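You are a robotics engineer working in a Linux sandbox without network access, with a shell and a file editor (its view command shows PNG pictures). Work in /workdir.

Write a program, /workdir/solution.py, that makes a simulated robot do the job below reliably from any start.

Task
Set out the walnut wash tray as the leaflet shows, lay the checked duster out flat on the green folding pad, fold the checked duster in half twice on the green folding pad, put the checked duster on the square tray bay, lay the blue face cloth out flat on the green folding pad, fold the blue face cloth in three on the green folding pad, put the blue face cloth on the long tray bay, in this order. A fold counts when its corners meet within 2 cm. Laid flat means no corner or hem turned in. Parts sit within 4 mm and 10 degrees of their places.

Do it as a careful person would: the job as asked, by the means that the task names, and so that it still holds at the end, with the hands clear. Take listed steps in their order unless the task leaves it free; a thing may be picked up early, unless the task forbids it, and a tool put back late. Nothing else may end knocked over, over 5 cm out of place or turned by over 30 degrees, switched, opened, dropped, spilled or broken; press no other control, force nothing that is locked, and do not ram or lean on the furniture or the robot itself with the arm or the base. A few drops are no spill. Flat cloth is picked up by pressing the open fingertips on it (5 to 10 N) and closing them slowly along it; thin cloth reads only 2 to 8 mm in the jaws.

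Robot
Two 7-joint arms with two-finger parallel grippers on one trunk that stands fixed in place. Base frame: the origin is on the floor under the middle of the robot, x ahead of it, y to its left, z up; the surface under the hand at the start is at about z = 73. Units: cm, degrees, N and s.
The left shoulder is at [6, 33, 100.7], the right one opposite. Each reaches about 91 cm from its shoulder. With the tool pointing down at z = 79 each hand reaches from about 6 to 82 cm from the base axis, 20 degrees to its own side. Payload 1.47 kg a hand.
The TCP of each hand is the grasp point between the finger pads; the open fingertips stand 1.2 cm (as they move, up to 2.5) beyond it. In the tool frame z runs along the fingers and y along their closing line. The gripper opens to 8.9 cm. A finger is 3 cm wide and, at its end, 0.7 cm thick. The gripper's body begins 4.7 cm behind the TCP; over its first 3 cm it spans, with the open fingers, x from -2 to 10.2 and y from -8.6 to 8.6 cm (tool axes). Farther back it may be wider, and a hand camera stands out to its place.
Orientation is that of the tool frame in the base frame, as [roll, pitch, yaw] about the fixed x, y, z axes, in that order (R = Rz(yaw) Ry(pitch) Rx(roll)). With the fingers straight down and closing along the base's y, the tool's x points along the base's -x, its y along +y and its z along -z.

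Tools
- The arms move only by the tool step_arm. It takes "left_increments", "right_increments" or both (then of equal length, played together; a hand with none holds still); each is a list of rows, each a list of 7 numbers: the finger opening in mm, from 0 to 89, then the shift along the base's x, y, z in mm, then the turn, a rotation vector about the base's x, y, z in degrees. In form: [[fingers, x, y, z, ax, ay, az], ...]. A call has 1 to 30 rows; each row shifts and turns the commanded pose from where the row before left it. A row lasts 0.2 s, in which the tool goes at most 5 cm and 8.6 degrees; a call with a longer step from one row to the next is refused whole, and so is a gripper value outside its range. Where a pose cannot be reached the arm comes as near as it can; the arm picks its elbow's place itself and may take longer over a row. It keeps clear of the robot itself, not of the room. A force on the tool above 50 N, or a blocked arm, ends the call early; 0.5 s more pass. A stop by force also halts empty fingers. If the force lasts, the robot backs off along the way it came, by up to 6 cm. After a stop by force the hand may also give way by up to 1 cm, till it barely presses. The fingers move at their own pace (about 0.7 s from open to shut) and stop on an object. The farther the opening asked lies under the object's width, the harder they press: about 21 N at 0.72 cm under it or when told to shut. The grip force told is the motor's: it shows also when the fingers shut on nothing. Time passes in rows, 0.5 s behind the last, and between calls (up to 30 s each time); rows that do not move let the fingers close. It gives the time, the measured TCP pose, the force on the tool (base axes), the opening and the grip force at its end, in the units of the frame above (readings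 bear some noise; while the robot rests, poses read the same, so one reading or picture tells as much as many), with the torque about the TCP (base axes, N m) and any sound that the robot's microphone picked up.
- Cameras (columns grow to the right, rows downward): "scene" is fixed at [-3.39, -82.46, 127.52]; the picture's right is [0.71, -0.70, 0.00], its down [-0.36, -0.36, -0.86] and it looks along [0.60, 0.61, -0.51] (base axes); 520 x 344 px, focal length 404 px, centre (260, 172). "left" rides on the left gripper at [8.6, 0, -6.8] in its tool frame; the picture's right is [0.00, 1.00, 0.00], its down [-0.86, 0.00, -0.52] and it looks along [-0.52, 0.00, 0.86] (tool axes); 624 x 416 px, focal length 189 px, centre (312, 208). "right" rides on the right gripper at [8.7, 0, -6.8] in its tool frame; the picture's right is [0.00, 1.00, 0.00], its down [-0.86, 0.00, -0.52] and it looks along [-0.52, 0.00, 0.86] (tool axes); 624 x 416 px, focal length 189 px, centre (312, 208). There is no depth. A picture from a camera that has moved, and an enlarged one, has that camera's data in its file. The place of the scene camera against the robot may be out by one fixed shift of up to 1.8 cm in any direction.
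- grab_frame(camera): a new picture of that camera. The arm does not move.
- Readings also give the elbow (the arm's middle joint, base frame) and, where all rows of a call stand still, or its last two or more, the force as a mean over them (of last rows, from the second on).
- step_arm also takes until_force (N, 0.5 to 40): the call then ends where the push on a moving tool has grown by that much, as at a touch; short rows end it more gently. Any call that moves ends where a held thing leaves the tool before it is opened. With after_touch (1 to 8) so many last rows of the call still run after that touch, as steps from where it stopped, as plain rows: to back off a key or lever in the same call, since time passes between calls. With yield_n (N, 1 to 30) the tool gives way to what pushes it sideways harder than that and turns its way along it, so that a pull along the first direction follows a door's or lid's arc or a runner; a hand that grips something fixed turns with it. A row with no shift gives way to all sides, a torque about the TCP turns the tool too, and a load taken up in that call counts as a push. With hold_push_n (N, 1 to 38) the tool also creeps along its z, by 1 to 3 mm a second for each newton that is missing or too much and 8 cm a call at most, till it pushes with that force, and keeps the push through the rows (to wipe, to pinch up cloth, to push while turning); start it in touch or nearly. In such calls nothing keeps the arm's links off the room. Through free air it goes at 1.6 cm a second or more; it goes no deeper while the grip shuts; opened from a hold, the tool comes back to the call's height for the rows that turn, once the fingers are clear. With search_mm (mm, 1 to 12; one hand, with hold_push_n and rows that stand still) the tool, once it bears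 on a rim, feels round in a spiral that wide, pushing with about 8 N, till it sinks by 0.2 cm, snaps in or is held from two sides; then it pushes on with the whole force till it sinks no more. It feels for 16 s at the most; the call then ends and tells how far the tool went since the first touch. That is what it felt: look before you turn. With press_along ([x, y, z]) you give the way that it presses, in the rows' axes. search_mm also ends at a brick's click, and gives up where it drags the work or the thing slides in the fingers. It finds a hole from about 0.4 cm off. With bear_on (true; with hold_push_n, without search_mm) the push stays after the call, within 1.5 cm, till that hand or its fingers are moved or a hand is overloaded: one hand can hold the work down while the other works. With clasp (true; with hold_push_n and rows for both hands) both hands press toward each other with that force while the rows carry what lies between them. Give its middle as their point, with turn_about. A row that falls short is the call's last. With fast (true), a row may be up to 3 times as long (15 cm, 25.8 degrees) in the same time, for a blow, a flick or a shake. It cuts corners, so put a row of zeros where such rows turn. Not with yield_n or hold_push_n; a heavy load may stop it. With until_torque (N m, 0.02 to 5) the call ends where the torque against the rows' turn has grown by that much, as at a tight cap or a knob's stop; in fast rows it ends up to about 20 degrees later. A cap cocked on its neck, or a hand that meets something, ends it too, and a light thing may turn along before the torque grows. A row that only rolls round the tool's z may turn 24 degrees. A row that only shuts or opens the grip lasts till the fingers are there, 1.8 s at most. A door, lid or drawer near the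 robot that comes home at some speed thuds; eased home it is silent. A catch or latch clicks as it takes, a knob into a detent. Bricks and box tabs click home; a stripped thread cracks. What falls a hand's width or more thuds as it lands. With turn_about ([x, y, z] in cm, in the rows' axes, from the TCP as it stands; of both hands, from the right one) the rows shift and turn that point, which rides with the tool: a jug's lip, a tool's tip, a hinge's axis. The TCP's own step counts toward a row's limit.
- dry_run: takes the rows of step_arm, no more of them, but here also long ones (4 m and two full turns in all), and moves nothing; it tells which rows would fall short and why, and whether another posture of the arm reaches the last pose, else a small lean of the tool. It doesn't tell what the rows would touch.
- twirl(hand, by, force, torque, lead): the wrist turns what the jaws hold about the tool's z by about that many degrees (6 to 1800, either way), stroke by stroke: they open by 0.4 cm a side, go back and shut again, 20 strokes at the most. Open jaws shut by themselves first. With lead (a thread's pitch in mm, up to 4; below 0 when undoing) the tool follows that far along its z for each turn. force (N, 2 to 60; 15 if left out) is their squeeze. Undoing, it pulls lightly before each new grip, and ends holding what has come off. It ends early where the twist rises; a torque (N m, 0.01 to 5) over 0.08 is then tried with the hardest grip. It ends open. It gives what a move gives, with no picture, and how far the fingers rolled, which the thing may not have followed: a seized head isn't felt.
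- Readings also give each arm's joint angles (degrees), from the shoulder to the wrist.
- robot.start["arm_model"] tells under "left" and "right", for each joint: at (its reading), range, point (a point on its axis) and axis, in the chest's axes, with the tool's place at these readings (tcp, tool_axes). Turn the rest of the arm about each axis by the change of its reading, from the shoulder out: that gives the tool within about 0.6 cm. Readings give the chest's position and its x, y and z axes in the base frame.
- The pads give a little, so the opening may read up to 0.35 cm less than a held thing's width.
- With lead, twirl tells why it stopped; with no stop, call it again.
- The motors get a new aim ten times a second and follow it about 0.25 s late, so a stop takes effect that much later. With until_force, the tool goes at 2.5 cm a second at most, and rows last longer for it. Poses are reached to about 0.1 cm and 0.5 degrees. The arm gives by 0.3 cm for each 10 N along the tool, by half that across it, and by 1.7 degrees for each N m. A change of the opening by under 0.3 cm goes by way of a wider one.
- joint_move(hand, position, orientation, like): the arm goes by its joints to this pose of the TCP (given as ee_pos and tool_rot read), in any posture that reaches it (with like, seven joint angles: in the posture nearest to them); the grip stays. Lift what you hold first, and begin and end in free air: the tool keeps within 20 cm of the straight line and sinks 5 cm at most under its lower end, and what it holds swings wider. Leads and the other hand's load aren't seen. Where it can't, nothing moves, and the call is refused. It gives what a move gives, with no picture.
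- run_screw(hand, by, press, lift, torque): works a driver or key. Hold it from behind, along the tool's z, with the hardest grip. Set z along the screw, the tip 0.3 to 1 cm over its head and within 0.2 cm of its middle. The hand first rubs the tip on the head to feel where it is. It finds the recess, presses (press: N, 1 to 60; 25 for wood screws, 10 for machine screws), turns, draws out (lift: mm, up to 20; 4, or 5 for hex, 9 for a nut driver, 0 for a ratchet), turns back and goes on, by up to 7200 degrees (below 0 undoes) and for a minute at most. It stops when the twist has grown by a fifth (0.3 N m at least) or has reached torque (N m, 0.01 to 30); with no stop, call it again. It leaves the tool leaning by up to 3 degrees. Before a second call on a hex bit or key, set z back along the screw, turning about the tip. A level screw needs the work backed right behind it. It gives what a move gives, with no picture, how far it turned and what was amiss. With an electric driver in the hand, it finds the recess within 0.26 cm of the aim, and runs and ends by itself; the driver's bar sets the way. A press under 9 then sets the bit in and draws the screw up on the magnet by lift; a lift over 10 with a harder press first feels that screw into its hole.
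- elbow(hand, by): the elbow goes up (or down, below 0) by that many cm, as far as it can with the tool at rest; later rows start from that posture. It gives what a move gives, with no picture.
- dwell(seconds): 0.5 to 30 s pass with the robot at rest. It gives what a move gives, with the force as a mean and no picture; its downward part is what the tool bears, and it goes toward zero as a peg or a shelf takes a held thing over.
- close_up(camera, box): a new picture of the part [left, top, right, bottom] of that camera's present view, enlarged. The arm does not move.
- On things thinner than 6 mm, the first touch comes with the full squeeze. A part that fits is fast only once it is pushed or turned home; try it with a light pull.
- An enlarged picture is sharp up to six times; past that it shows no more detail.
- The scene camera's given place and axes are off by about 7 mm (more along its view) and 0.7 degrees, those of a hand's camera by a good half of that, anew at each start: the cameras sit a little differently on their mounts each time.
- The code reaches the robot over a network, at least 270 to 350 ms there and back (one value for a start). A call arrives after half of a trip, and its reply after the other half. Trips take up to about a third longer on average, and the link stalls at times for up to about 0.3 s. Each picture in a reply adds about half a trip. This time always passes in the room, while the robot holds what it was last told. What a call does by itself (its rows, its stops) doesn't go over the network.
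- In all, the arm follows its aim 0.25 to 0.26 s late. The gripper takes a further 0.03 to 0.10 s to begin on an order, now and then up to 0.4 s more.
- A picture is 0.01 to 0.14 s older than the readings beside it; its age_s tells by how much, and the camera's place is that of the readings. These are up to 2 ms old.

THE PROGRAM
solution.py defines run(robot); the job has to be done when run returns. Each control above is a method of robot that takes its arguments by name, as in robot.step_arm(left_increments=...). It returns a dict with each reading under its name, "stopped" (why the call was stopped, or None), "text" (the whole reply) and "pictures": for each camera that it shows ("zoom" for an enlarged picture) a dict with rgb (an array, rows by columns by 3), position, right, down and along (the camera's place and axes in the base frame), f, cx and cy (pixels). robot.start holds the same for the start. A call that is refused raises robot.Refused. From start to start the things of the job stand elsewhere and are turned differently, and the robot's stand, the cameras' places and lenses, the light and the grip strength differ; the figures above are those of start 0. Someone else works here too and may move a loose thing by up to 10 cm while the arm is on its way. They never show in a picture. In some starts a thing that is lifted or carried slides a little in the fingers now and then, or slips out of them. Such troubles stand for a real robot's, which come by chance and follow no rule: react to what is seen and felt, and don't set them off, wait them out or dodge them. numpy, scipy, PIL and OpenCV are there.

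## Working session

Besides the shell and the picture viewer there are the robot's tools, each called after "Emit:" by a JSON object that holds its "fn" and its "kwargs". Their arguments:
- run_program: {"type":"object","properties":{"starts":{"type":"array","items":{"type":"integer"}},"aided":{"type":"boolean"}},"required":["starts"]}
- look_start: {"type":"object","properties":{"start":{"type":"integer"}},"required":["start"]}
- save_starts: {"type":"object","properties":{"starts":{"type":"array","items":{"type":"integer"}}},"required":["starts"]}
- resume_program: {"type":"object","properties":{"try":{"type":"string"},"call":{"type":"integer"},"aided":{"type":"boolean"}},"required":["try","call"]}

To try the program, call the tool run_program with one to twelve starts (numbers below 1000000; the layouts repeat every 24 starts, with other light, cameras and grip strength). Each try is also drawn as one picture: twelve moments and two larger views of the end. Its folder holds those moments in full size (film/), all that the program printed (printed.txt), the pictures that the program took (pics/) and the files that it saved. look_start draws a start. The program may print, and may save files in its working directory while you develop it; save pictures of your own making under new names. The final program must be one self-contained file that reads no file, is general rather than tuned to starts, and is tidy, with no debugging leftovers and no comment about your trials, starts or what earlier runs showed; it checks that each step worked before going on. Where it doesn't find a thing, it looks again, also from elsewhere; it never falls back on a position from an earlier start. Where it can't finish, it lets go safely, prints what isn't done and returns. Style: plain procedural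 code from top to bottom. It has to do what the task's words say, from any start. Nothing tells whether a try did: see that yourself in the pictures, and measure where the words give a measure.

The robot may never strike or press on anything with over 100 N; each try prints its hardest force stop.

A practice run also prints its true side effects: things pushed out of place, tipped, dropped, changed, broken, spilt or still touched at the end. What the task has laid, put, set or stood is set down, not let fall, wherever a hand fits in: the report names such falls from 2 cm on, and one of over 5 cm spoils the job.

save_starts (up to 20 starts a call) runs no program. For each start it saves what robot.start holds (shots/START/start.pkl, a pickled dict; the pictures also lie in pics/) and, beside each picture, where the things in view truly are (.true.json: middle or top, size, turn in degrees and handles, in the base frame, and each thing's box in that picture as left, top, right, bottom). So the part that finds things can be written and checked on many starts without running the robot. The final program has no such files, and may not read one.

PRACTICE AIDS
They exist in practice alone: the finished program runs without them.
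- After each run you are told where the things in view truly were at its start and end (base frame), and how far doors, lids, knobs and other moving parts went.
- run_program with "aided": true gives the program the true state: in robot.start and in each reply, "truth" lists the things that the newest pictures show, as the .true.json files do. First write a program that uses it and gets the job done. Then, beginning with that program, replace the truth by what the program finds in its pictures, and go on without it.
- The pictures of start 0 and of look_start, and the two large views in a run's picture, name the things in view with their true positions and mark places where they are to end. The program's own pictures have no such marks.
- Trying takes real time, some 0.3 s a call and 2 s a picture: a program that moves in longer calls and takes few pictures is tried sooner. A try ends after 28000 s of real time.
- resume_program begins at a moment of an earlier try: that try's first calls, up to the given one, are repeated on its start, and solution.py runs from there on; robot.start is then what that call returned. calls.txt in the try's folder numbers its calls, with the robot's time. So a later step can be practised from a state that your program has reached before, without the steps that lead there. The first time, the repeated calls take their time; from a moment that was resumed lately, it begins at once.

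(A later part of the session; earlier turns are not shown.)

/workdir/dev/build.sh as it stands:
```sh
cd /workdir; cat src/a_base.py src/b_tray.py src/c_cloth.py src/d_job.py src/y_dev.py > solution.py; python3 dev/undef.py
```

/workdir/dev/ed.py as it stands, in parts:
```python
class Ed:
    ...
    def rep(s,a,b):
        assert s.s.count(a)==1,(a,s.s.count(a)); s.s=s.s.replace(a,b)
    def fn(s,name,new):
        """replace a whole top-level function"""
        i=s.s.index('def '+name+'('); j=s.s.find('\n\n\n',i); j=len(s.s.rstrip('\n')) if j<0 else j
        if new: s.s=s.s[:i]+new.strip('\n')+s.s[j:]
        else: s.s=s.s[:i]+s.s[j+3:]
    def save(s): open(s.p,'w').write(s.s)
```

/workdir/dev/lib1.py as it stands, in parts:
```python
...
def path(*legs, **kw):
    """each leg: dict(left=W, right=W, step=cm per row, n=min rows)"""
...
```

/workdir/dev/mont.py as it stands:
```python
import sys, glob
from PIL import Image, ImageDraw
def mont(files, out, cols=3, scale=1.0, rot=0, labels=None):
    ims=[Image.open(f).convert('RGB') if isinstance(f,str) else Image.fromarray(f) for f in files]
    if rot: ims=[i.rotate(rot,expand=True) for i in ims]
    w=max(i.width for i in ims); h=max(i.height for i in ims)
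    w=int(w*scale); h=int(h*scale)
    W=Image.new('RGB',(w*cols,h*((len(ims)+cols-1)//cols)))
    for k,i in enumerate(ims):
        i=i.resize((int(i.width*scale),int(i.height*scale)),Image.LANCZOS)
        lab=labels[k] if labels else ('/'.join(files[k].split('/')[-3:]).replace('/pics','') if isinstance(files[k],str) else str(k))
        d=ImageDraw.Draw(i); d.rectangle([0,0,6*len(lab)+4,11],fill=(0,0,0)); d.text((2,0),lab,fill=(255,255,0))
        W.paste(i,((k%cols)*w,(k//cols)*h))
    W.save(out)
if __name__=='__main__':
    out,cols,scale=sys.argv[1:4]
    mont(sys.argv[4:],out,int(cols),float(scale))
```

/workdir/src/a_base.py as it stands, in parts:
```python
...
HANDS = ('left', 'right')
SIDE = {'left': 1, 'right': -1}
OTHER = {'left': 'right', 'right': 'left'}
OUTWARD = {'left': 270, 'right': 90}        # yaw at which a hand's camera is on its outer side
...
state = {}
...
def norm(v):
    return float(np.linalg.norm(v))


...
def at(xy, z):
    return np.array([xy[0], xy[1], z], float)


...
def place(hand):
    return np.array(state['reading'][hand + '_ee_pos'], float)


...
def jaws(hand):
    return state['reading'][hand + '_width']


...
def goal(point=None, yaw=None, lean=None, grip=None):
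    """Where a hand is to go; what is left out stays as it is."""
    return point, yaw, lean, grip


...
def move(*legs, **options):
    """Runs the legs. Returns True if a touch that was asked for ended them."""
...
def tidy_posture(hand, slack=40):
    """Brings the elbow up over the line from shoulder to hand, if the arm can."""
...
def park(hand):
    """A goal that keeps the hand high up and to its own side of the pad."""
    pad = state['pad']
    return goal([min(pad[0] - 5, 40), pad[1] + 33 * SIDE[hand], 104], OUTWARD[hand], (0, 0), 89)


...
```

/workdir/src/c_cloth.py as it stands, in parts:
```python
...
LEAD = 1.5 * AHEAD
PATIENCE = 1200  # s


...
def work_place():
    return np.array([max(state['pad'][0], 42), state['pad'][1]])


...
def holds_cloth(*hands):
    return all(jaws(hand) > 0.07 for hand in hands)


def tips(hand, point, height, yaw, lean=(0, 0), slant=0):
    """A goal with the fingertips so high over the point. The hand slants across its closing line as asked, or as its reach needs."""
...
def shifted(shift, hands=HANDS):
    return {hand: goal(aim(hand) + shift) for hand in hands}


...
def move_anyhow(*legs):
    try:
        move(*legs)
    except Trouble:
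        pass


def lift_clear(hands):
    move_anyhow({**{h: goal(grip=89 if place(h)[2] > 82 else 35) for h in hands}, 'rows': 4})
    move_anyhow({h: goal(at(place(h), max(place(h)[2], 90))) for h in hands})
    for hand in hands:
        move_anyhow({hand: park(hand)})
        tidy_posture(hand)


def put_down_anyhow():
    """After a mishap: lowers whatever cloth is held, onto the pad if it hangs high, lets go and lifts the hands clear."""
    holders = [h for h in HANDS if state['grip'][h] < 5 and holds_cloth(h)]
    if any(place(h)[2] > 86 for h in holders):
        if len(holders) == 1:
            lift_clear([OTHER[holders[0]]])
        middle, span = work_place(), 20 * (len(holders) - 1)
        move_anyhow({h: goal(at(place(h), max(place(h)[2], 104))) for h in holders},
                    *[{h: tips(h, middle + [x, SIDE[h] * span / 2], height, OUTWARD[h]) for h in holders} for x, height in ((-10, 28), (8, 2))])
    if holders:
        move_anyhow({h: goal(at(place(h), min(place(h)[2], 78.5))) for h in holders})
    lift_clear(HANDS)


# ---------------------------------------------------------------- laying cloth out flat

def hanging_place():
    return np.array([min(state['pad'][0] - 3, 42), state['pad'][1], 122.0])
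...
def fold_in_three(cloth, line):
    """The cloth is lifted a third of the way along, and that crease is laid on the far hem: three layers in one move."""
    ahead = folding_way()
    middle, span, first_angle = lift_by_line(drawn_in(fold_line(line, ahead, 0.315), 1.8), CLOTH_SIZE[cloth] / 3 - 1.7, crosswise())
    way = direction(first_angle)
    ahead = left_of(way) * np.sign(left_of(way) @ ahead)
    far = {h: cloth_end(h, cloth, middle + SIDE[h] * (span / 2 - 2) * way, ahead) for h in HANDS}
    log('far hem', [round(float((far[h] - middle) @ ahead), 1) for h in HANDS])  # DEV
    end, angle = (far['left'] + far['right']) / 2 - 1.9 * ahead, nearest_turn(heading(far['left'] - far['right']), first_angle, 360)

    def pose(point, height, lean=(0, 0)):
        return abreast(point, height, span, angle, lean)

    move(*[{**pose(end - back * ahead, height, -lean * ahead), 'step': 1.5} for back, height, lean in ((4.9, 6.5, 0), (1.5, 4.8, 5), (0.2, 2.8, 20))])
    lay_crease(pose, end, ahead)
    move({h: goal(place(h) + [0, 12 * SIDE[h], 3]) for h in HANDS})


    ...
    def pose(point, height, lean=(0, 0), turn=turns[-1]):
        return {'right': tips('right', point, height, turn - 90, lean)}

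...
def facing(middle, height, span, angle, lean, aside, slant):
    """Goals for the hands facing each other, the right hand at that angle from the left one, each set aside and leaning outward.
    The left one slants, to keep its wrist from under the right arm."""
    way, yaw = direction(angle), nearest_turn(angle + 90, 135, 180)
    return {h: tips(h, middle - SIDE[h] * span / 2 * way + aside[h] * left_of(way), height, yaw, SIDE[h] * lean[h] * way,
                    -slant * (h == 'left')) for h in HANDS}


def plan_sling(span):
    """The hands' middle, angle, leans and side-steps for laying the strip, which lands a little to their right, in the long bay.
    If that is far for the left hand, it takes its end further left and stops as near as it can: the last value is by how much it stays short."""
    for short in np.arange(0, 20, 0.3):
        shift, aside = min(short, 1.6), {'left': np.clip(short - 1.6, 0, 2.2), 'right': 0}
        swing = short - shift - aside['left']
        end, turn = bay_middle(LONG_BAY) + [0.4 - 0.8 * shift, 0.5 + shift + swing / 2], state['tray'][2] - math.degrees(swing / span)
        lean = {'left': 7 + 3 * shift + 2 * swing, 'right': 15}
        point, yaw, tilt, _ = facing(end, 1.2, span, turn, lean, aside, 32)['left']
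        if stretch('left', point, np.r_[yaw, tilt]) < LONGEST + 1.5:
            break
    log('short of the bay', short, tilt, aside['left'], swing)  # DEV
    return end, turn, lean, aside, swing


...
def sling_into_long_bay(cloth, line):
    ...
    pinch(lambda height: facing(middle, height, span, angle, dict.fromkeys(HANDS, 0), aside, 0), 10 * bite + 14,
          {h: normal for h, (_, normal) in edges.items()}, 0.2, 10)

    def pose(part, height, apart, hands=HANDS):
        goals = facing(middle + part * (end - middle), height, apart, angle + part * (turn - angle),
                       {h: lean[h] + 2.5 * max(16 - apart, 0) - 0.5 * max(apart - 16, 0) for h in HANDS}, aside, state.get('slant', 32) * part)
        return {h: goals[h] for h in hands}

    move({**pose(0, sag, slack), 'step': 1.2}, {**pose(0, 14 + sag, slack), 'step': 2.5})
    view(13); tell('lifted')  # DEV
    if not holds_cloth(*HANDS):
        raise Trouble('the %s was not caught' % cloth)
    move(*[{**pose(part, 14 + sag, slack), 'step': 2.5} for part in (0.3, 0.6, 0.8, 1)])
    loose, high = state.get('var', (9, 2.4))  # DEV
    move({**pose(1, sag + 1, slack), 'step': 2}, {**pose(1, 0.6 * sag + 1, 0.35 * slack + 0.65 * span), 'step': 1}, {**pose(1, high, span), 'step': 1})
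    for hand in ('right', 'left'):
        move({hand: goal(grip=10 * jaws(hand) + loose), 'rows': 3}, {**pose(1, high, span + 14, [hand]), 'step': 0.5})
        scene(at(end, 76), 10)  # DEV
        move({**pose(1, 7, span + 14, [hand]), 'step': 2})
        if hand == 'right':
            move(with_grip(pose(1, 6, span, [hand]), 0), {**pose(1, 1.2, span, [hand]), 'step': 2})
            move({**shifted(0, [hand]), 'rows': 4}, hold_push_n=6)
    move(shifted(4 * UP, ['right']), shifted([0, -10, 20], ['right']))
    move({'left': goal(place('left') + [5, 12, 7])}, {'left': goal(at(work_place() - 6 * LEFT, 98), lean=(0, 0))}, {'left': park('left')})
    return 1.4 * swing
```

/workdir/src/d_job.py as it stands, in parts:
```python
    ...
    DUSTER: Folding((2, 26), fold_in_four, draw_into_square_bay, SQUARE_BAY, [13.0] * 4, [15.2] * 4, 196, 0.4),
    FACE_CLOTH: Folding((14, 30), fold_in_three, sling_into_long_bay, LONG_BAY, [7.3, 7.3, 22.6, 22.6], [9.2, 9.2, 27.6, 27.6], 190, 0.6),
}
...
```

```bash
cd /workdir && cat dev/zo.py dev/sl.py dev/sm.py dev/ed.py; ls runs runs/030* | head -60
```

```text
import re,glob,sys,numpy as np
rows=[]
for f in sorted(glob.glob(sys.argv[1])):
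    L=open(f+'/log.txt').read().split('\n')
    for i,l in enumerate(L):
        if 'far hem' not in l: continue
        lk=[x for x in L[:i] if 'LOOK' in x][-1]; nx=[x for x in L[i:] if 'LOOK' in x]
        if not nx: continue
        pl=[x for x in L[:i] if '[pinched]' in x][-1]; w=[float(v) for v in re.findall(r' w([\d.]+)',pl)]
        g=lambda x:(eval(re.search(r'sides (\[.*?\])',x).group(1)),eval(re.search(r'mid (\[.*?\])',x).group(1)),int(re.search(r'area (\d+)',x).group(1)))
        (s0,m0,a0),(s1,m1,a1)=g(lk),g(nx[0]); s1=sorted(s1); W=a1/np.mean(s1[2:])+0.05; fh=np.mean(eval(l.split('hem')[1]))
        d=sorted([(s0[0]+s0[2])/2,(s0[1]+s0[3])/2]); Lx=d[1] if fh>13.55 else d[0]
        sg=np.sign(m1[1]-m0[1]); hem=m0[1]*sg+Lx/2
        rows.append((W,m1[1]*sg+W/2-hem,hem-(m1[1]*sg-W/2),fh,Lx,sg,np.mean(w),f[5:]))
rows.sort()
for r in rows: print('W %.1f over %+.1f c %.1f fh %.1f L %.1f sg %+d w %.2f %s'%r)
A=np.array([r[:7] for r in rows]); print(np.corrcoef(A.T)[:2].round(2)); print(A.mean(0).round(2),A.std(0).round(2))
import re,glob,sys
run=int(sys.argv[1])
for f in sorted(glob.glob(f'/workdir/runs/{run:03d}_start*/log.txt'),key=lambda f:int(re.search(r'start(\d+)',f).group(1))):
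    s=re.search(r'start(\d+)',f).group(1); last=None; print('==',s)
    for l in open(f):
        m=re.match(r'(\d+)s #(\d+) (.*)',l)
        if not m: continue
        t,n,x=m.groups()
        if x.startswith('LOOK'):
            a=re.search(r'area (\d+) sides (\[.*?\]) gaps (\[.*?\])',x); last=f"{a.group(1)}{a.group(2).replace(', ',' ')}g{max(eval(a.group(3)))}#{int(n)-1}"
        elif x.startswith('FOLDED'): print('   ',t,'folded',last)
        elif x.startswith('SLING'): print('   ',x,end=' ')
        elif x.startswith('RAW'): print('raw',last,end=' ')
        elif x.startswith('PUT'): print('->',last,x[4:])
        elif x.startswith('TROUBLE'): print('   !',t,n,x[8:90])
        elif x.startswith('MISS') : print('M',end=' ')
        elif x.startswith('[lifted]'): print(re.findall(r' w([\d.]+)',x),end=' ')
"""sm.py run [starts]: one-line history of the cloth work"""
import re,glob,sys
run=int(sys.argv[1])
for f in sorted(glob.glob(f'/workdir/runs/{run:03d}_start*/log.txt'),key=lambda f:int(re.search(r'start(\d+)',f).group(1))):
    s=re.search(r'start(\d+)',f).group(1)
    if len(sys.argv)>2 and s not in sys.argv[2:]: continue
    o=[]; L=open(f).read().split('\n'); on=False; last=None
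    for l in L:
        m=re.match(r'(\d+)s #(\d+) (.*)',l)
        if not m: continue
        t,n,x=m.groups()
        if x.startswith('[tray]'): on=True; o.append(f'T{t}')
        if not on:
            if x.startswith('TROUBLE'): o.append('!'+x[8:40])
            continue
        if x.startswith('LOOK'):
            a=re.search(r'area (\d+) sides (\[.*?\]) gaps (\[.*?\])',x); last=(a.group(1),a.group(2).replace(', ',' '),max(eval(a.group(3))),n); o.append(a.group(1))
        elif x.startswith('FOLDED'): o[-1:]=[f'{last[0]}{last[1]}g{last[2]}#{last[3]} u={x.split()[1]}']
        elif x.startswith('PUT'): o[-1:]=[f'PUT {last[0]}{last[1]}g{last[2]}#{last[3]} u,o,s={",".join(x.split()[1:])}']
        elif x.startswith('FOLD'): o.append(f'\n      {t}s FOLD-{x[5]}')
        elif x[:4] in('HEAP','RELA','VREL','SMOO','MISS'): o.append(x[0] if x[0]!='S' else 's')
        elif x.startswith('TROUBLE'): o.append('!'+x[8:40]+'!')
        elif x.startswith('far hem'): o.append(x[8:].replace(', ',' '))
        elif x.startswith('[end]'): o.append(f'END{t} '+x.split()[1])
    print(s,*o)
class Ed:
    def __init__(s,p): s.p='/workdir/src/'+p; s.s=open(s.p).read()
    def rep(s,a,b):
        assert s.s.count(a)==1,(a,s.s.count(a)); s.s=s.s.replace(a,b)
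    def fn(s,name,new):
        """replace a whole top-level function"""
        i=s.s.index('def '+name+'('); j=s.s.find('\n\n\n',i); j=len(s.s.rstrip('\n')) if j<0 else j
        if new: s.s=s.s[:i]+new.strip('\n')+s.s[j:]
        else: s.s=s.s[:i]+s.s[j+3:]
    def save(s): open(s.p,'w').write(s.s)
runs:
003_start0
004_start1
004_start1007
004_start2
004_start24
004_start25
004_start3
004_start4
004_start48
004_start5
004_start6
005_start1
006_start0
006_start1
006_start2
006_start3
006_start4
006_start5
007_start0
007_start1
007_start2
007_start3
007_start4
007_start5
007_start6
007_start7
008_start10
008_start11
008_start12
008_start13
008_start14
008_start15
008_start8
008_start9
009_start13
010_start0
010_start1
010_start10
010_start11
010_start2
010_start3
010_start4
010_start5
010_start6
010_start7
010_start8
010_start9
011_start0
012_start0
012_start1
012_start12
012_start13
012_start14
012_start16
012_start17
012_start2
012_start20
012_start22
012_start4
```

```bash
cd /workdir && python3 dev/zo.py 'runs/0[23][890]_*' | tail -50; python3 dev/sl.py 30 | grep -E '==|folded'; cat dev/mm.py
```

```text
W 8.0 over -2.9 c 10.8 fh 13.6 L 24.5 sg +1 w 0.52 029_start9
W 8.0 over -3.7 c 11.7 fh 13.2 L 24.6 sg +1 w 0.32 028_start497
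W 8.1 over -3.3 c 11.4 fh 13.1 L 24.5 sg -1 w 0.27 029_start10
W 8.1 over -2.7 c 10.8 fh 13.2 L 24.5 sg -1 w 0.25 020_start10
W 8.1 over -3.0 c 11.1 fh 13.9 L 25.6 sg -1 w 0.29 020_start2
W 8.1 over -3.8 c 11.9 fh 13.7 L 25.7 sg +1 w 0.29 029_start20
W 8.2 over -3.4 c 11.6 fh 13.8 L 25.6 sg +1 w 0.23 028_start480
W 8.2 over -2.6 c 10.8 fh 13.4 L 24.4 sg +1 w 0.27 029_start6
W 8.2 over -3.3 c 11.5 fh 13.8 L 25.6 sg +1 w 0.26 028_start500
W 8.2 over -3.3 c 11.6 fh 14.2 L 25.7 sg +1 w 0.29 030_start3
W 8.2 over -3.0 c 11.2 fh 13.2 L 24.5 sg -1 w 0.29 030_start15
W 8.2 over -2.9 c 11.1 fh 13.1 L 24.2 sg +1 w 0.28 030_start6
W 8.2 over -3.8 c 12.1 fh 12.6 L 24.5 sg +1 w 0.45 020_start6
W 8.3 over -2.9 c 11.2 fh 13.9 L 25.2 sg +1 w 0.29 028_start493
W 8.3 over -2.9 c 11.2 fh 14.1 L 25.6 sg +1 w 0.24 028_start500
W 8.4 over -2.9 c 11.3 fh 13.1 L 24.6 sg +1 w 0.26 029_start12
W 8.4 over -2.7 c 11.1 fh 13.3 L 24.6 sg +1 w 0.32 028_start489
W 8.4 over -3.4 c 11.7 fh 14.0 L 25.5 sg +1 w 0.25 029_start13
W 8.4 over -3.4 c 11.8 fh 14.2 L 25.9 sg +1 w 0.24 029_start3
W 8.4 over -3.5 c 11.9 fh 13.8 L 25.8 sg +1 w 0.26 028_start500
W 8.4 over -2.8 c 11.2 fh 14.2 L 25.6 sg +1 w 0.28 028_start480
W 8.5 over -3.2 c 11.6 fh 13.7 L 25.6 sg +1 w 0.23 028_start480
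W 8.5 over -2.8 c 11.3 fh 13.9 L 25.4 sg +1 w 0.24 029_start48
W 8.6 over -3.1 c 11.7 fh 13.9 L 25.6 sg +1 w 0.32 028_start497
W 8.6 over -2.6 c 11.2 fh 13.9 L 25.4 sg +1 w 0.29 029_start17
W 8.6 over -2.5 c 11.1 fh 14.1 L 25.6 sg +1 w 0.23 020_start13
W 8.7 over -2.8 c 11.5 fh 13.9 L 25.7 sg +1 w 0.26 028_start497
W 8.8 over -2.5 c 11.3 fh 13.2 L 24.6 sg -1 w 0.23 030_start7
W 8.8 over -2.8 c 11.6 fh 13.8 L 25.6 sg -1 w 0.28 028_start491
W 8.8 over -2.7 c 11.5 fh 13.8 L 25.8 sg +1 w 0.26 030_start17
W 8.9 over -2.6 c 11.5 fh 14.1 L 25.8 sg -1 w 0.26 029_start7
W 8.9 over -2.1 c 10.9 fh 14.1 L 25.4 sg +1 w 0.26 028_start493
W 8.9 over -2.4 c 11.3 fh 14.1 L 25.6 sg -1 w 0.25 028_start488
W 9.0 over -2.6 c 11.6 fh 13.8 L 25.6 sg +1 w 0.24 030_start20
W 9.0 over -1.8 c 10.8 fh 14.5 L 25.5 sg +1 w 0.24 028_start493
W 9.0 over -3.2 c 12.2 fh 13.2 L 24.6 sg +1 w 0.47 020_start1
W 9.0 over -3.0 c 12.0 fh 13.4 L 24.5 sg +1 w 0.23 020_start9
W 9.2 over -2.3 c 11.5 fh 14.0 L 25.5 sg +1 w 0.27 029_start4
W 9.2 over -2.1 c 11.4 fh 14.2 L 25.7 sg +1 w 0.26 030_start4
W 9.2 over -2.4 c 11.6 fh 14.0 L 25.8 sg +1 w 0.29 030_start13
W 9.3 over -2.3 c 11.6 fh 14.1 L 25.6 sg +1 w 0.25 028_start494
W 9.3 over -1.8 c 11.1 fh 14.0 L 25.2 sg +1 w 0.35 028_start501
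W 9.3 over -2.1 c 11.4 fh 14.1 L 25.8 sg +1 w 0.26 030_start9
W 9.5 over -3.0 c 12.5 fh 13.9 L 25.5 sg -1 w 0.46 020_start22
W 9.5 over -1.8 c 11.3 fh 14.0 L 25.5 sg +1 w 0.29 030_start12
W 9.6 over -2.4 c 12.0 fh 13.6 L 25.8 sg +1 w 0.34 020_start3
W 9.7 over -3.0 c 12.7 fh 13.6 L 24.8 sg +1 w 0.24 020_start12
[[ 1.    0.71  0.39  0.54  0.52  0.11  0.04]
 [ 0.71  1.   -0.38  0.59  0.36  0.06 -0.08]]
[ 8.53 -2.91 11.44 13.65 25.14  0.58  0.28] [0.52 0.52 0.4  0.43 0.56 0.82 0.06]
== 3
    337 folded 204[25.6 8.0 24.4 8.4]g0.3#29
== 4
    240 folded 228[25.2 8.8 24.6 9.6]g0.5#25
== 6
    327 folded 215[26.0 8.3 26.5 8.2]g1.2#29
== 7
    215 folded 226[25.7 8.6 26.1 8.8]g0.3#24
== 9
    313 folded 231[25.4 9.1 24.6 9.4]g0.5#27
== 10
    306 folded 205[26.0 8.3 26.1 7.5]g0.4#27
== 12
    455 folded 237[9.4 25.4 9.7 24.5]g0.6#44
== 13
    310 folded 231[25.1 9.0 25.2 9.4]g0.2#27
== 15
    220 folded 214[7.9 26.0 8.4 26.4]g0.5#24
== 17
    341 folded 222[8.3 25.6 9.3 25.0]g0.7#33
== 20
M     308 folded 223[25.2 8.7 24.7 9.2]g0.6#27
== 24
    280 folded 203[7.7 25.8 8.0 26.0]g0.4#26
#!/usr/bin/env python3
"""mm.py cols scale run:idx,idx,a-b ...   (indices count the pngs of a run; negative from the end)"""
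import sys,glob,os
sys.path.insert(0,'/workdir/dev')
from mont import mont
out='/workdir/dev/m.png'
if os.path.exists(out): os.remove(out)
fs=[]
for a in sys.argv[3:]:
    if a.endswith('.png'):
        if os.path.exists(a): fs.append(a)
        continue
    run,ix=a.split(':'); r,s=run.split('/')
    F=sorted(glob.glob(f'/workdir/runs/{int(r):03d}_start{s}/pics/*.png'),key=lambda f:(int(os.path.basename(f).split('_')[0]),f))
    for i in ix.split(','):
        if '~' in i: a,b=i.split('~'); fs+=F[int(a):int(b) if b else None]
        elif -len(F)<=int(i)<len(F): fs.append(F[int(i)])
mont(fs,out,int(sys.argv[1]),float(sys.argv[2]))
```

```bash
cd /workdir && python3 dev/mm.py 4 0.7 30/3:29,30 30/24:26,27 30/10:27,28 30/15:24,25 30/9:27,28 30/12:44,45 30/13:27,28 30/4:25,26
```

```text
(no output)
```

View /workdir/dev/m.png

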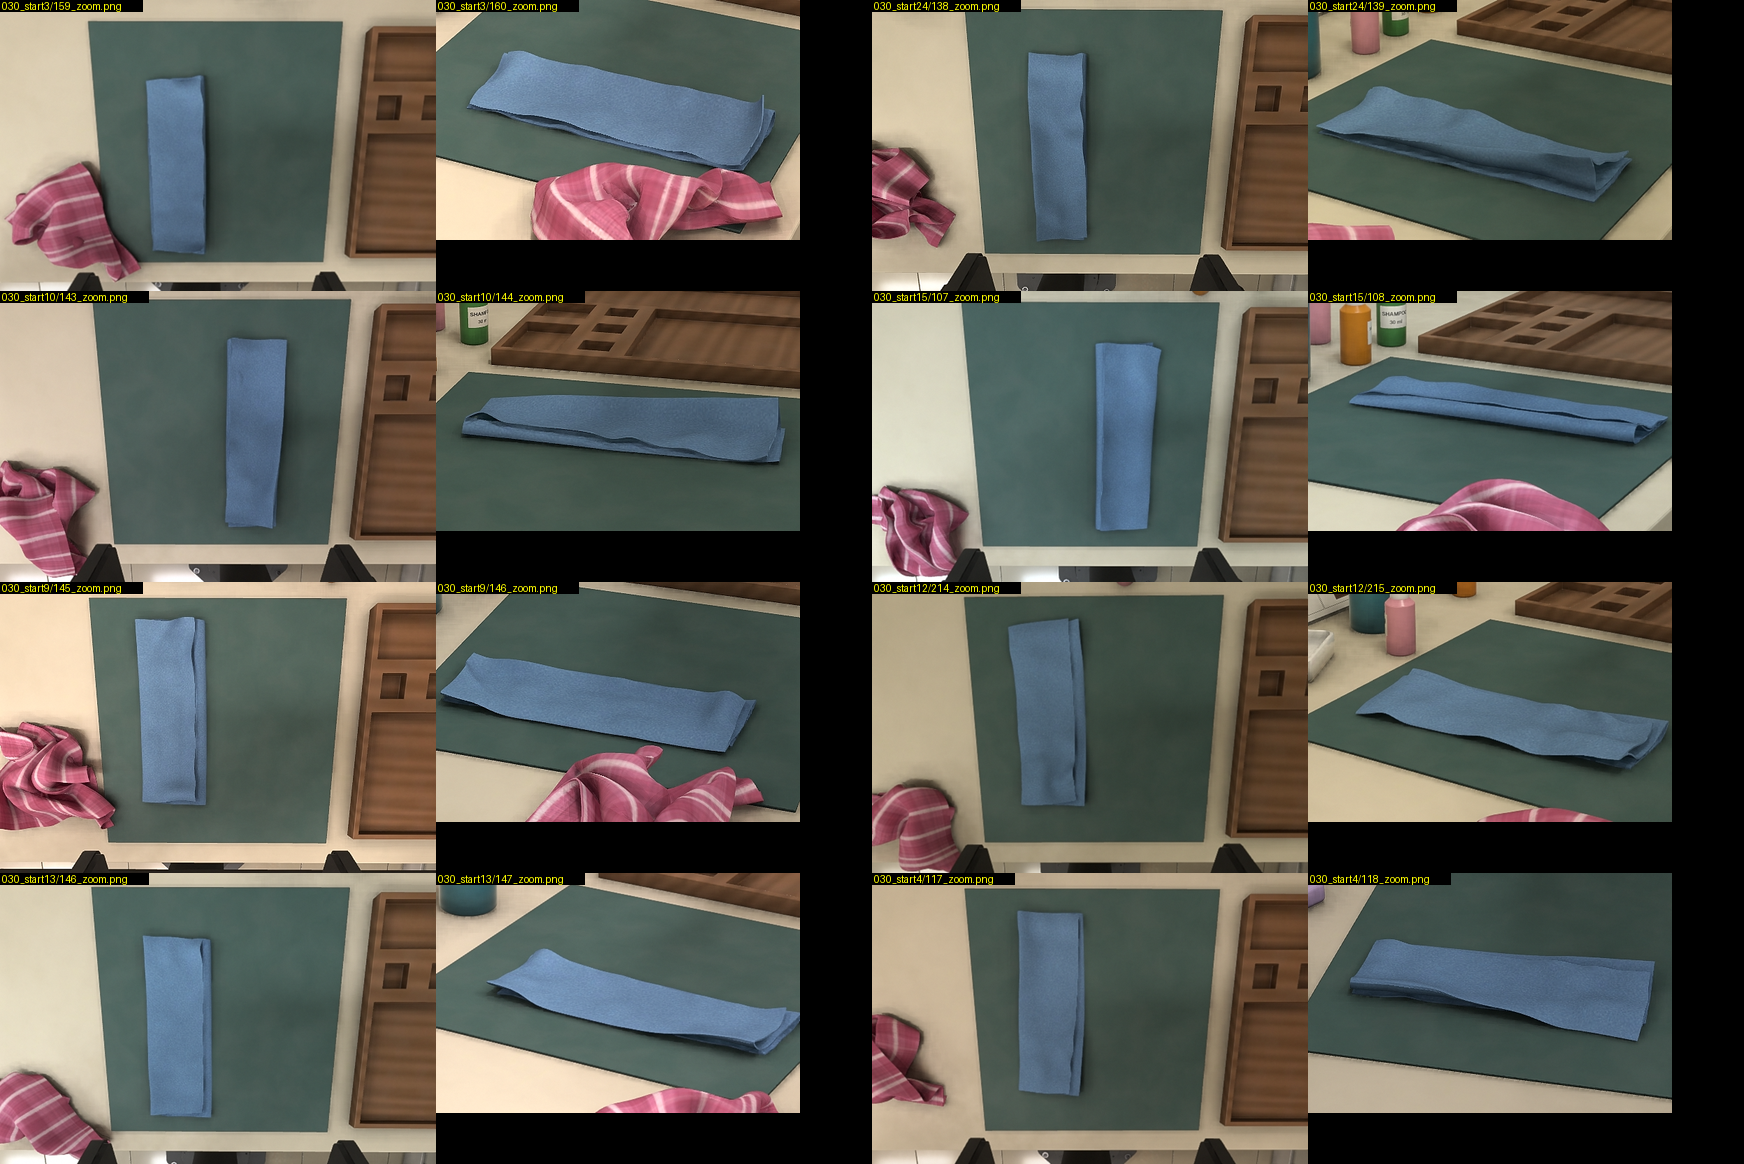

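```bash
cd /workdir && grep -n -B6 -A8 TROUBLE runs/030_start24/log.txt | cut -c1-260 | tail -40; grep -n -B6 -A8 TROUBLE runs/030_start4/log.txt | cut -c1-260 | tail -30; cat dev/tr.py; sed -n 1,200p dev/mock.py
```

```text
41-334s #32 LOOK area 217 sides [26.0, 8.4, 23.7, 9.6] gaps [1.6, 0.5, 0.2, 0.0] mid [-0.7, -3.6] K [(12, 1, 86, 0.9), (-12, 1, 91, 1.3), (-14, -7, 94, 0.5), (12, -7, 83, 1.2)]
42-334s #32 PUT 0.38
43-334s #33 SLING pad (3.5, 2.4)
44-348s #33 [pinched] rt=830 L[41.91, -16.7, 75.99] w1.04 R[57.89, -14.69, 75.95] w0.68
45-352s #33 early row 10 (row 10: the arm would meet the other arm; short by 1.8 cm and 0.0 degrees)
46-352s #33 short left [42.86, -16.48, 93.9, 96.79, 15.65, 1.86, 0.0] [43.14, -16.41, 91.74] [96.79, 15.78, 1.98] [62.5, 26.1, -6.1, 93.1, -14.2, 54.8, -18.3]
47:352s #33 TROUBLE the left hand did not get there ack), 'step': 1.2}, {**pose(0, 14 + sag, slack), 'step': 2.5})|    ~~~~^^^^^^^^^^^^^^^^^^^^^^^^^^^^^^^^^^^^^^^^^^^^^^^^^^^^^^^^^^^^^^^^^^^^^^^^^^^^^^^^^|  File "solution.py", line 249, in move|    raise Troub
48-354s #33 early row 1 (row 1: the arm would meet the other arm; short by 2.3 cm and 0.0 degrees)
49-355s #33 early row 1 (row 1: the arm would meet the other arm; short by 1.9 cm and 0.0 degrees)
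50-356s #33 early row 1 (row 1: the arm would meet the other arm; short by 4.1 cm and 0.0 degrees)
51-358s #33 early row 1 (row 1: the arm would meet the other arm; short by 3.4 cm and 3.0 degrees)
52-358s #33 early row 1 (row 1: the arm would meet the other arm; short by 3.0 cm and 6.0 degrees)
53-360s #33 early row 1 (row 1: the arm would meet the other arm; short by 1.5 cm and 5.0 degrees)
54-361s #33 early row 2 (row 2: the arm would meet the other arm; short by 1.7 cm and 7.0 degrees)
55-379s #33 [end] rt=935 L[40.0, 21.57, 103.95] w8.86 R[40.39, -44.37, 104.17] w8.86
36-308s #34 short of the bay 0.0 [7.06, -47.99] 0.0 0.0
37-308s #34 short of the bay 0.0 [7.06, -47.99] 0.0 0.0
38-324s #34 [pinched] rt=789 L[38.88, -8.58, 76.0] w0.53 R[52.17, -3.55, 76.03] w0.63
39-326s #34 early row 8 (row 8: the arm would meet the other arm; short by 0.6 cm and 0.0 degrees)
40-328s #34 early row 1 (row 1: the arm would meet the other arm; short by 3.1 cm and 0.0 degrees)
41-328s #34 short left [39.37, -8.34, 93.56, 111.9, 17.8, 7.15, 0.0] [39.55, -8.09, 90.41] [111.48, 17.83, 7.13] [83.5, 14.5, -28.0, 114.1, -15.8, 50.2, -2.2]
42:328s #34 TROUBLE the left hand did not get there ack), 'step': 1.2}, {**pose(0, 14 + sag, slack), 'step': 2.5})|    ~~~~^^^^^^^^^^^^^^^^^^^^^^^^^^^^^^^^^^^^^^^^^^^^^^^^^^^^^^^^^^^^^^^^^^^^^^^^^^^^^^^^^|  File "solution.py", line 249, in move|    raise Troub
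43-329s #34 early row 1 (row 1: the arm would meet the other arm; short by 1.6 cm and 0.0 degrees)
44-330s #34 early row 1 (row 1: the arm would meet the other arm; short by 1.7 cm and 0.0 degrees)
45-332s #34 early row 1 (row 1: the arm would meet the other arm; short by 3.6 cm and 0.0 degrees)
46-334s #34 early row 1 (row 1: the arm would meet the other arm; short by 2.2 cm and 0.0 degrees)
47-335s #34 early row 1 (row 1: the arm would meet the other arm; short by 4.1 cm and 4.0 degrees)
48-336s #34 early row 1 (row 1: the arm would meet the other arm; short by 3.4 cm and 6.0 degrees)
49-337s #34 early row 1 (row 1: the arm would meet the other arm; short by 0.8 cm and 2.0 degrees)
50-338s #34 early row 1 (row 1: the arm would meet the other arm; short by 2.3 cm and 8.0 degrees)
"""tr.py run start t0 t1"""
import pickle,sys,numpy as np,re
run,s,t0,t1=sys.argv[1:5]
R=pickle.load(open(f'/workdir/runs/{int(run):03d}_start{s}/log.pkl','rb'))
I=lambda v:','.join('%d'%round(x) for x in v)
for r in R:
    if 'left_ee_pos' in r and float(t0)<=r['clock']<=float(t1):
        m=re.search(r'\(row \d+: [^)]*\)?[^)]*\)',r.get('text',''))
        print('%.0f'%r['clock'],*[f"{h[0].upper()} {I(r[h+'_ee_pos'])} w{r[h+'_width']:.1f} F{I(r[h+'_wrist_force'])} q[{I(r[h+'_joint angles'])}] e{I(r[h+'_elbow'])} |" for h in('left','right')],(r.get('stopped') or '')[:40],m.group(0)[:50] if m else '')
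import sys,pickle,numpy as np,os,traceback
sys.path.insert(0,'/workdir'); os.chdir('/tmp')
import solution as s
from scipy.spatial.transform import Rotation as R
s.log=lambda *a:print("   ",*a) if "short of" in str(a[0]) and a[1] else 0; s.tell=lambda *a:0; s.tidy_posture=lambda *a:0; s.peek=s.view=s.scene=lambda *a:0
class Robot:
    class Refused(Exception): pass
    def __init__(r):
        r.start=pickle.load(open('/workdir/shots/0/start.pkl','rb')); r.r={k:v for k,v in r.start.items() if k not in('pictures','truth')}; r.notes={}; r.t=0
    def note(r,k,v,worst=max):
        key=(r.tag,k); r.notes[key]=worst(r.notes.get(key,v),v)
    def step_arm(r,left_increments=None,right_increments=None,**o):
        rows={'left':left_increments,'right':right_increments}; n=len(left_increments or right_increments); assert 0<n<=30
        r.r=dict(r.r)
        for i in range(n):
            F={}
            for h in s.HANDS:
                if rows[h]:
                    w=np.array(rows[h][i]); assert np.isfinite(w).all() and np.linalg.norm(w[1:4])<=(150 if o.get('fast') else 50) and np.linalg.norm(w[4:])<=8.6
                    r.r[h+'_ee_pos']=(np.array(r.r[h+'_ee_pos'])+w[1:4]/10).tolist()
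                    r.r[h+'_tool_rot']=(R.from_rotvec(w[4:],degrees=True)*R.from_euler('xyz',r.r[h+'_tool_rot'],degrees=True)).as_euler('xyz',degrees=True).tolist()
                    r.r[h+'_width']=max(w[0]/10,0.2)
                M=R.from_euler('xyz',r.r[h+'_tool_rot'],degrees=True).as_matrix(); p=np.array(r.r[h+'_ee_pos']); F[h]=p,M
                f=M[:,2]; lean=s.unit(f[:2])*np.degrees(np.arccos(min(1,-f[2]))); T=R.from_rotvec([-lean[1],lean[0],0],degrees=True).as_matrix()@M@s.FINGERS_DOWN
                att=np.r_[s.nearest_turn(s.heading(T[:,0]),s.state['attitude'][h][0],360),lean]
                st=s.stretch(h,p,att)
                if st>63.2: r.note(h[0]+'far',round(st,1))
                if st<18.3: r.note(h[0]+'near',round(st,1),min)
                d=abs(s.nearest_turn(att[0]-s.bearing(h,p)-180,0,360))
                if d>170: r.note(h[0]+'wrist',round(d))
                if r.pts is not None:
                    c=s.clearance(p,att,r.r[h+'_width'],r.pts)
                    if c<1.0: r.note(h[0]+'clear',round(c,1),min)
                low=min((p+M@[x,y,z])[2] for x,y,z in ((11,2.5,-6.6),(11,-2.5,-6.6),(-6,2,-8.3),(-6,-2,-8.3),(0,6.5,-3.7),(0,-6.5,-3.7)))
                if low<74.7: r.note(h[0]+'low',round(low,1),min)
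                if np.linalg.norm(lean)>48 and p[2]<80: r.note(h[0]+'lean',round(np.linalg.norm(lean)))
                F[h]=p,M,att
            pl,Ml,_=F['left']; G=np.array([pl+Ml@[x,y,z] for x,y,z in [(x,y,z) for x in(-6,0,11) for y in(-2,2) for z in(-8.3,-12)]+[(x,y,z) for x in(-3.3,3.3) for y in(-5.3,0,5.3) for z in (-4.7,-12,-20)]])
            c=s.clearance(F['right'][0],F['right'][2],r.r['right_width'],G)
            if c<2.5: r.note('hands',(round(float(c),1),F['left'][0].round().tolist(),F['left'][2].round().tolist(),F['right'][0].round().tolist(),F['right'][2].round().tolist()),min)
        r.t+=0.2*n+0.9
        return dict(r.r,text='ok',stopped=None,pictures={})
def rect(c,a,b,turn=0):
    return s.placed(np.r_[c,turn],s.rectangle(-a/2,a/2,-b/2,b/2,0.1)[0])
for P in ((50.5,-11.5),(45.5,-6.5),(40.5,-6.5),(50.5,-1.5),(40.5,8.5),(45.5,3.5),(50.5,8.5)):
    r=Robot(); r.tag='start'; r.pts=None; s.begin(r); P=np.array(P); S=s.state
    S.update(pad=np.r_[P,0],tray=np.r_[P+[0,-36],0],heaps=[],leaflet=np.array([P+[31,-25],P+[31,20]]),flip={'left':0,'right':0})
    S['parts']={k:np.r_[P+[0,-36]+v.place,90] for k,v in s.PARTS.items()}
    s.move({h:s.park(h) for h in s.HANDS}); r.notes={}; r.pts=s.obstacles('tray'); W=s.work_place(); D,B=s.DUSTER,s.FACE_CLOTH
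    s.close_up=lambda *a:None; s.picture=lambda h:None
    def low(h,c,d):
        top=s.place(s.OTHER[h]); s.move({h:s.goal(top+[0,8*s.SIDE[h],-33],s.OUTWARD[h],s.inward(h,70),0)}); return 36
    s.take_lowest_point=low
    def do(tag,f,*a):
        o=s.outline; s.outline=lambda *a:None; s.look_at(D,P); s.outline=o
        r.tag=tag; t=r.t
        try: f(*a)
        except Exception: print(tag,traceback.format_exc()[-400:])
        r.tag='look'; s.move({h:s.goal(s.at(s.place(h),max(s.place(h)[2],84))) for h in s.HANDS})
    e=np.array([max(P[0]-12,33),P[1]]); tri=np.array([e+[0,-18],e+[18,0],e+[0,18]])
    s.outline=lambda *a: np.vstack([np.linspace(p,q,int(10*s.norm(q-p)),endpoint=False) for p,q in zip(tri,np.roll(tri,-1,0))])
    do('heap',s.lay_from_heap,D,rect(P+[-8,26],14,15,20))
    for k in range(4):
        L=rect(W,27,27,8); do('relay%d'%k,s.lay_again,D,L,*s.hems(s.quadrangle(L))[k],(1,-1)[k//2])
    for k in(1,-1): do('drag%d'%k,s.draw_smooth,D,rect(W-[3*k,0],27,27,3),k*s.AHEAD)
    S.update(zflip=180)
    s.cloth_end=lambda h,c,start,ahead:start+9*ahead
    do('book',s.fold_in_four,D,rect(W,28,28,3))
    for k,v in enumerate(((2.5,0.5,0),(3.0,0.7,0))):
        S['sled']=v; do('sled%d'%k,s.draw_into_square_bay,D,rect(np.array([max(P[0]-4,42)-1,P[1]+2]),14,14))
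    do('wipe',s.turn_out,rect(W,26,26,3)[25:-5])
    def ft():
        S['tray']=S['tray']+[-3.1,2.8,0]; S['parts']={k:np.r_[S['tray'][:2]+v.place,90] for k,v in s.PARTS.items()}; r.pts=s.obstacles('tray'); s.move({'right':s.viewpoint(s.at(s.placed(S['tray'],(9,7)),96),0,180,15)})
    s.find_tray=ft
    def lib(c,b):
        o=s.outline; s.outline=lambda *a:None; s.look_at(c,s.bay_middle(b),74.2,16); s.outline=o; return rect(s.bay_middle(b)+[0,1.5],25,8)
    s.look_in_bay=lib
    do('Z',s.fold_in_three,B,rect(W,26,26,3))
    S['sling']=(4.2,0.2,9,0.9,0); do('slingS',s.sling_into_long_bay,B,rect(W+[2,5.5*(1 if P[1]<0 else -1)],25,8))
    for k,L in enumerate((rect(P+[-6.2,-29.7],14,14),rect(P+[0,-45],25,8))): do('redo%d'%k,s.pick_up_heap,L)
    if P[1]<-10:
        do('heap2',s.lay_from_heap,B,rect(P+[0,-42],25,8)); do('Z2',s.fold_in_three,B,rect(W,26,26,3))
        for k in range(4):
            L=rect(W,25,25,8); do('relay2%d'%k,s.lay_again,B,L,*s.hems(s.quadrangle(L))[k],(1,-1)[k//2])
    do('anyhow',s.put_down_anyhow)
    T={}
    for (t,k),v in r.notes.items(): T.setdefault(t,[]).append(f'{k}={v}')
    for t,v in T.items(): print('  ',t,*v)
```

```bash
cd /workdir && python3 dev/tr.py 30 24 350 380 | cut -c1-250; python3 dev/tr.py 30 4 326 370 | cut -c1-250
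```

```text
352 L 43,-16,92 w1.0 F0,0,-1 q[62,26,-6,93,-14,55,-18] e14,18,125 | R 56,-15,93 w0.6 F0,0,0 q[18,37,0,70,4,98,101] e27,-26,121 |  (row 10: the arm would meet the other arm; short b
354 L 43,-16,94 w1.0 F1,0,0 q[62,25,-6,92,-14,57,-19] e14,18,125 | R 56,-15,97 w0.6 F-1,0,0 q[18,34,0,69,4,100,101] e25,-27,122 |  (row 1: the arm would meet the other arm; short by
355 L 43,-16,95 w1.0 F0,0,0 q[62,24,-6,91,-14,59,-19] e14,18,125 | R 56,-15,98 w0.6 F1,0,0 q[18,33,0,67,4,102,101] e25,-27,123 |  (row 1: the arm would meet the other arm; short by
356 L 43,-16,95 w1.0 F0,1,0 q[62,24,-6,90,-14,60,-19] e14,18,125 | R 56,-15,101 w0.6 F0,0,0 q[18,33,0,62,5,106,102] e25,-27,122 |  (row 1: the arm would meet the other arm; short by
358 L 43,-16,96 w1.0 F0,0,0 q[62,24,-6,89,-14,61,-19] e14,18,125 | R 56,-15,103 w0.6 F0,0,1 q[18,33,0,60,5,108,102] e26,-27,122 |  (row 1: the arm would meet the other arm; short by
358 L 43,-16,97 w1.0 F0,0,0 q[62,23,-6,89,-13,62,-18] e14,19,125 | R 55,-15,103 w0.6 F-1,0,0 q[18,30,0,64,4,107,102] e24,-27,123 |  (row 1: the arm would meet the other arm; short by
360 L 43,-16,98 w1.0 F0,-1,-1 q[62,23,-6,88,-13,63,-16] e14,19,126 | R 55,-15,103 w0.6 F0,0,0 q[18,28,0,66,4,105,102] e24,-27,124 |  (row 1: the arm would meet the other arm; short by
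361 L 43,-15,99 w1.0 F0,0,-1 q[63,22,-7,87,-12,66,-11] e14,19,126 | R 54,-15,104 w0.6 F0,0,0 q[18,25,0,71,4,103,102] e22,-28,125 |  (row 2: the arm would meet the other arm; short by
367 L 58,-2,78 w0.7 F-2,-15,0 q[48,45,-19,85,18,52,112] e23,16,118 | R 58,-20,78 w0.6 F3,15,1 q[14,28,-1,113,2,38,102] e24,-29,124 |  
368 L 58,-2,78 w0.7 F-2,-14,-1 q[49,46,-20,85,18,52,114] e24,16,118 | R 58,-20,78 w0.6 F3,15,0 q[15,28,-2,112,1,40,103] e24,-29,124 |  
372 L 59,-1,78 w3.5 F-1,0,0 q[49,46,-21,85,17,53,114] e23,16,117 | R 58,-21,78 w3.5 F-1,0,0 q[15,28,-3,112,0,41,103] e24,-28,124 |  
373 L 58,-1,90 w3.5 F0,0,0 q[49,36,-22,80,14,67,115] e21,18,121 | R 58,-21,90 w3.5 F1,0,0 q[15,16,-3,109,1,55,102] e19,-30,128 |  
375 L 40,22,104 w8.9 F0,0,-1 q[50,-27,-26,128,-11,76,120] e2,41,129 | R 58,-21,90 w3.5 F0,0,0 q[15,16,-3,109,1,55,102] e19,-30,128 |  
379 L 40,22,104 w8.9 F0,1,0 q[50,-26,-26,128,-11,77,119] e2,41,129 | R 40,-44,104 w8.9 F1,0,-1 q[1,-24,-16,127,-7,76,78] e-1,-35,130 |  
326 L 40,-8,90 w0.5 F0,0,0 q[84,15,-28,114,-16,50,-2] e10,21,128 | R 51,-3,90 w0.4 F0,1,-1 q[40,43,-14,66,12,100,94] e25,-19,119 |  (row 8: the arm would meet the other arm; short by
328 L 40,-8,90 w0.5 F0,-1,0 q[84,14,-28,114,-16,50,-2] e10,21,128 | R 52,-3,93 w0.4 F1,0,0 q[39,43,-14,60,12,105,95] e25,-19,119 |  (row 1: the arm would meet the other arm; short by
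329 L 40,-8,92 w0.5 F1,0,1 q[84,13,-28,113,-16,53,-3] e10,22,128 | R 52,-3,96 w0.4 F0,0,0 q[39,40,-14,60,12,105,95] e24,-20,120 |  (row 1: the arm would meet the other arm; short by
330 L 40,-8,93 w0.5 F0,0,0 q[84,12,-28,112,-16,54,-3] e10,22,128 | R 52,-3,97 w0.4 F-1,1,0 q[39,39,-14,60,12,106,95] e24,-20,120 |  (row 1: the arm would meet the other arm; short by
332 L 40,-8,93 w0.5 F0,0,0 q[84,12,-28,112,-16,54,-3] e10,23,128 | R 52,-3,99 w0.4 F0,0,-1 q[39,38,-14,59,12,107,95] e24,-20,121 |  (row 1: the arm would meet the other arm; short by
334 L 40,-8,95 w0.5 F1,1,0 q[84,11,-28,111,-16,57,-3] e9,23,129 | R 52,-3,101 w0.4 F-1,-1,-1 q[39,36,-14,58,12,108,96] e24,-21,121 |  (row 1: the arm would meet the other arm; short by
335 L 40,-8,95 w0.5 F0,0,0 q[84,11,-28,110,-17,57,-3] e10,23,128 | R 51,-4,102 w0.4 F-1,-2,-1 q[40,33,-15,61,11,106,96] e23,-21,123 |  (row 1: the arm would meet the other arm; short by
336 L 40,-8,96 w0.5 F1,0,0 q[84,10,-28,110,-17,59,-1] e10,24,129 | R 51,-4,103 w0.4 F0,1,-1 q[41,30,-15,64,11,105,97] e21,-22,124 |  (row 1: the arm would meet the other arm; short by
337 L 39,-7,98 w0.5 F0,0,0 q[84,8,-28,109,-16,62,3] e9,24,129 | R 50,-4,104 w0.4 F0,-1,0 q[41,28,-15,67,10,103,98] e21,-22,124 |  (row 1: the arm would meet the other arm; short by
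338 L 40,-7,98 w0.5 F0,0,0 q[84,8,-28,109,-16,62,2] e10,25,129 | R 50,-4,104 w0.4 F-1,0,0 q[42,26,-15,70,9,102,98] e20,-22,125 |  (row 1: the arm would meet the other arm; short by
340 L 39,-6,101 w0.5 F0,0,0 q[84,4,-28,108,-16,66,16] e9,27,129 | R 48,-5,104 w0.4 F0,-1,0 q[44,19,-16,79,8,97,101] e17,-24,127 |  (row 3: the arm would meet the other arm; short by
342 L 37,-4,104 w0.5 F-1,0,-1 q[84,0,-26,107,-18,74,39] e9,29,130 | R 47,-5,106 w0.4 F2,-2,1 q[46,17,-16,80,5,98,108] e16,-24,127 | stopped in row 6 (right hand): the arm w 
344 L 37,-4,79 w0.5 F-1,0,0 q[80,20,-25,128,-16,33,45] e11,19,127 | R 47,-5,78 w0.4 F0,0,1 q[45,30,-12,108,9,57,105] e20,-20,124 |  
346 L 37,-4,79 w3.5 F0,0,0 q[79,21,-25,127,-16,34,45] e11,19,127 | R 47,-5,78 w3.5 F0,0,0 q[46,30,-12,108,9,57,105] e20,-20,124 |  
347 L 37,-4,90 w3.5 F-1,0,0 q[81,7,-25,122,-19,52,43] e9,25,129 | R 47,-5,90 w3.5 F0,0,0 q[46,20,-14,101,6,73,108] e18,-23,126 |  
349 L 36,-1,92 w8.9 F-1,0,1 q[80,1,-24,124,-21,58,51] e9,28,130 | R 46,-2,91 w3.5 F0,0,0 q[49,25,-12,91,2,82,114] e18,-21,125 | stopped in row 4 (right hand): the force 
350 L 34,-4,94 w8.9 F-1,0,-1 q[82,2,-21,121,-24,60,51] e8,27,130 | R 44,-6,94 w8.9 F1,1,0 q[47,11,-12,107,1,74,114] e14,-26,129 | stopped in row 3 (left hand): the force  
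```

```bash
cd /workdir && cp -r src src_v26 && cat > /tmp/e.py <<'EOF'
import sys; sys.path.insert(0,'/workdir/dev')
from ed import Ed
e=Ed('c_cloth.py')
e.fn('lift_clear','''
def lift_clear(hands):
    """Lets go and parks the hands. If they are close together, they part before they turn."""
    close = norm(place('left') - place('right')) < 25
    move_anyhow({**{h: goal(grip=35 if close or place(h)[2] < 82 else 89) for h in hands}, 'rows': 4})
    move_anyhow({h: goal(at(place(h), max(place(h)[2], 90))) for h in hands})
    if close:
        move_anyhow({h: goal(place(h) + [0, 12 * SIDE[h], 0]) for h in hands})
    for hand in hands:
        move_anyhow({hand: park(hand)})
        tidy_posture(hand)
''')
e.fn('put_down_anyhow','''
def put_down_anyhow():
    """After a mishap: lowers whatever cloth is held, onto the pad if it hangs high, lets go and lifts the hands clear."""
    holders = [h for h in HANDS if state['grip'][h] < 5 and holds_cloth(h)]
    high, middle = any(place(h)[2] > 86 for h in holders), work_place()
    if high and len(holders) == 2 and place('left')[1] - place('right')[1] < 8:
        move_anyhow(shifted(at(middle - (place('left') + place('right'))[:2] / 2, 0)))
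    elif high:
        if len(holders) == 1:
            lift_clear([OTHER[holders[0]]])
        span = 20 * (len(holders) - 1)
        move_anyhow({h: goal(at(place(h), max(place(h)[2], 104))) for h in holders},
                    *[{h: tips(h, middle + [x, SIDE[h] * span / 2], height, OUTWARD[h]) for h in holders} for x, height in ((-10, 28), (8, 2))])
    if holders:
        move_anyhow({h: goal(at(place(h), min(place(h)[2], 78.5))) for h in holders})
    lift_clear(HANDS)
''')
e.rep('''    def pose(part, height, apart, hands=HANDS):
        goals = facing(middle + part * (end - middle), height, apart, angle + part * (turn - angle),
                       {h: lean[h] + 2.5 * max(16 - apart, 0) - 0.5 * max(apart - 16, 0) for h in HANDS}, aside, state.get('slant', 32) * part)
''','''    def pose(part, height, apart, hands=HANDS, slant=SLANT):
        goals = facing(middle + part * (end - middle), height, apart, angle + part * (turn - angle),
                       {h: lean[h] + 2.5 * max(16 - apart, 0) - 0.5 * max(apart - 16, 0) for h in HANDS}, aside, slant)
''')
e.rep("move({**pose(0, sag, slack), 'step': 1.2}, {**pose(0, 14 + sag, slack), 'step': 2.5})","move({**pose(0, sag, slack, slant=0), 'step': 1.2}, {**pose(0, 14 + sag, slack, slant=SLANT / 2), 'step': 2.5})")
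e.rep("aside, 32)['left']","aside, SLANT)['left']")
e.rep("    loose, high = state.get('var', (9, 2.4))  # DEV\n","")
e.rep("pose(1, high, span), 'step'","pose(1, 2.4, span), 'step'")
e.rep("10 * jaws(hand) + loose), 'rows': 3}, {**pose(1, high, span + 14","10 * jaws(hand) + 9), 'rows': 3}, {**pose(1, 2.4, span + 14")
e.rep("PATIENCE = 1200  # s\n","SLANT = 32      # of the left hand, when it passes under the right arm\nPATIENCE = 1200  # s\n")
e.rep("/ 2 - 1.9 * ahead,","/ 2 - 2.55 * ahead,")
e.save()
e=Ed('d_job.py')
e.rep("[9.2, 9.2, 27.6, 27.6], 190, 0.6)","[9.1, 9.1, 27.6, 27.6], 190, 0.6)")
e.save()
EOF
python3 /tmp/e.py && sh dev/build.sh && python3 dev/mock.py 2>&1 | cut -c1-220 | grep -E 'sling|anyhow|Z|Trace|Error'
```

```text
undefined set()
unused ['peek'] dups []
   Z hands=(0.8, [61.0, -16.0, 93.0], [183.0, 20.0, 1.0], [40.0, -17.0, 93.0], [183.0, 0.0, -0.0])
   slingS lfar=63.6 llean=59
   Z2 hands=(0.8, [61.0, -16.0, 93.0], [183.0, 20.0, 1.0], [40.0, -17.0, 93.0], [183.0, -0.0, 0.0])
   slingS llean=59 lfar=63.3
   slingS llean=58 lfar=63.3
   slingS llean=61
   Z hands=(2.1, [39.0, 13.0, 93.0], [183.0, -0.0, 0.0], [61.0, 10.0, 94.0], [183.0, 12.0, 1.0])
```

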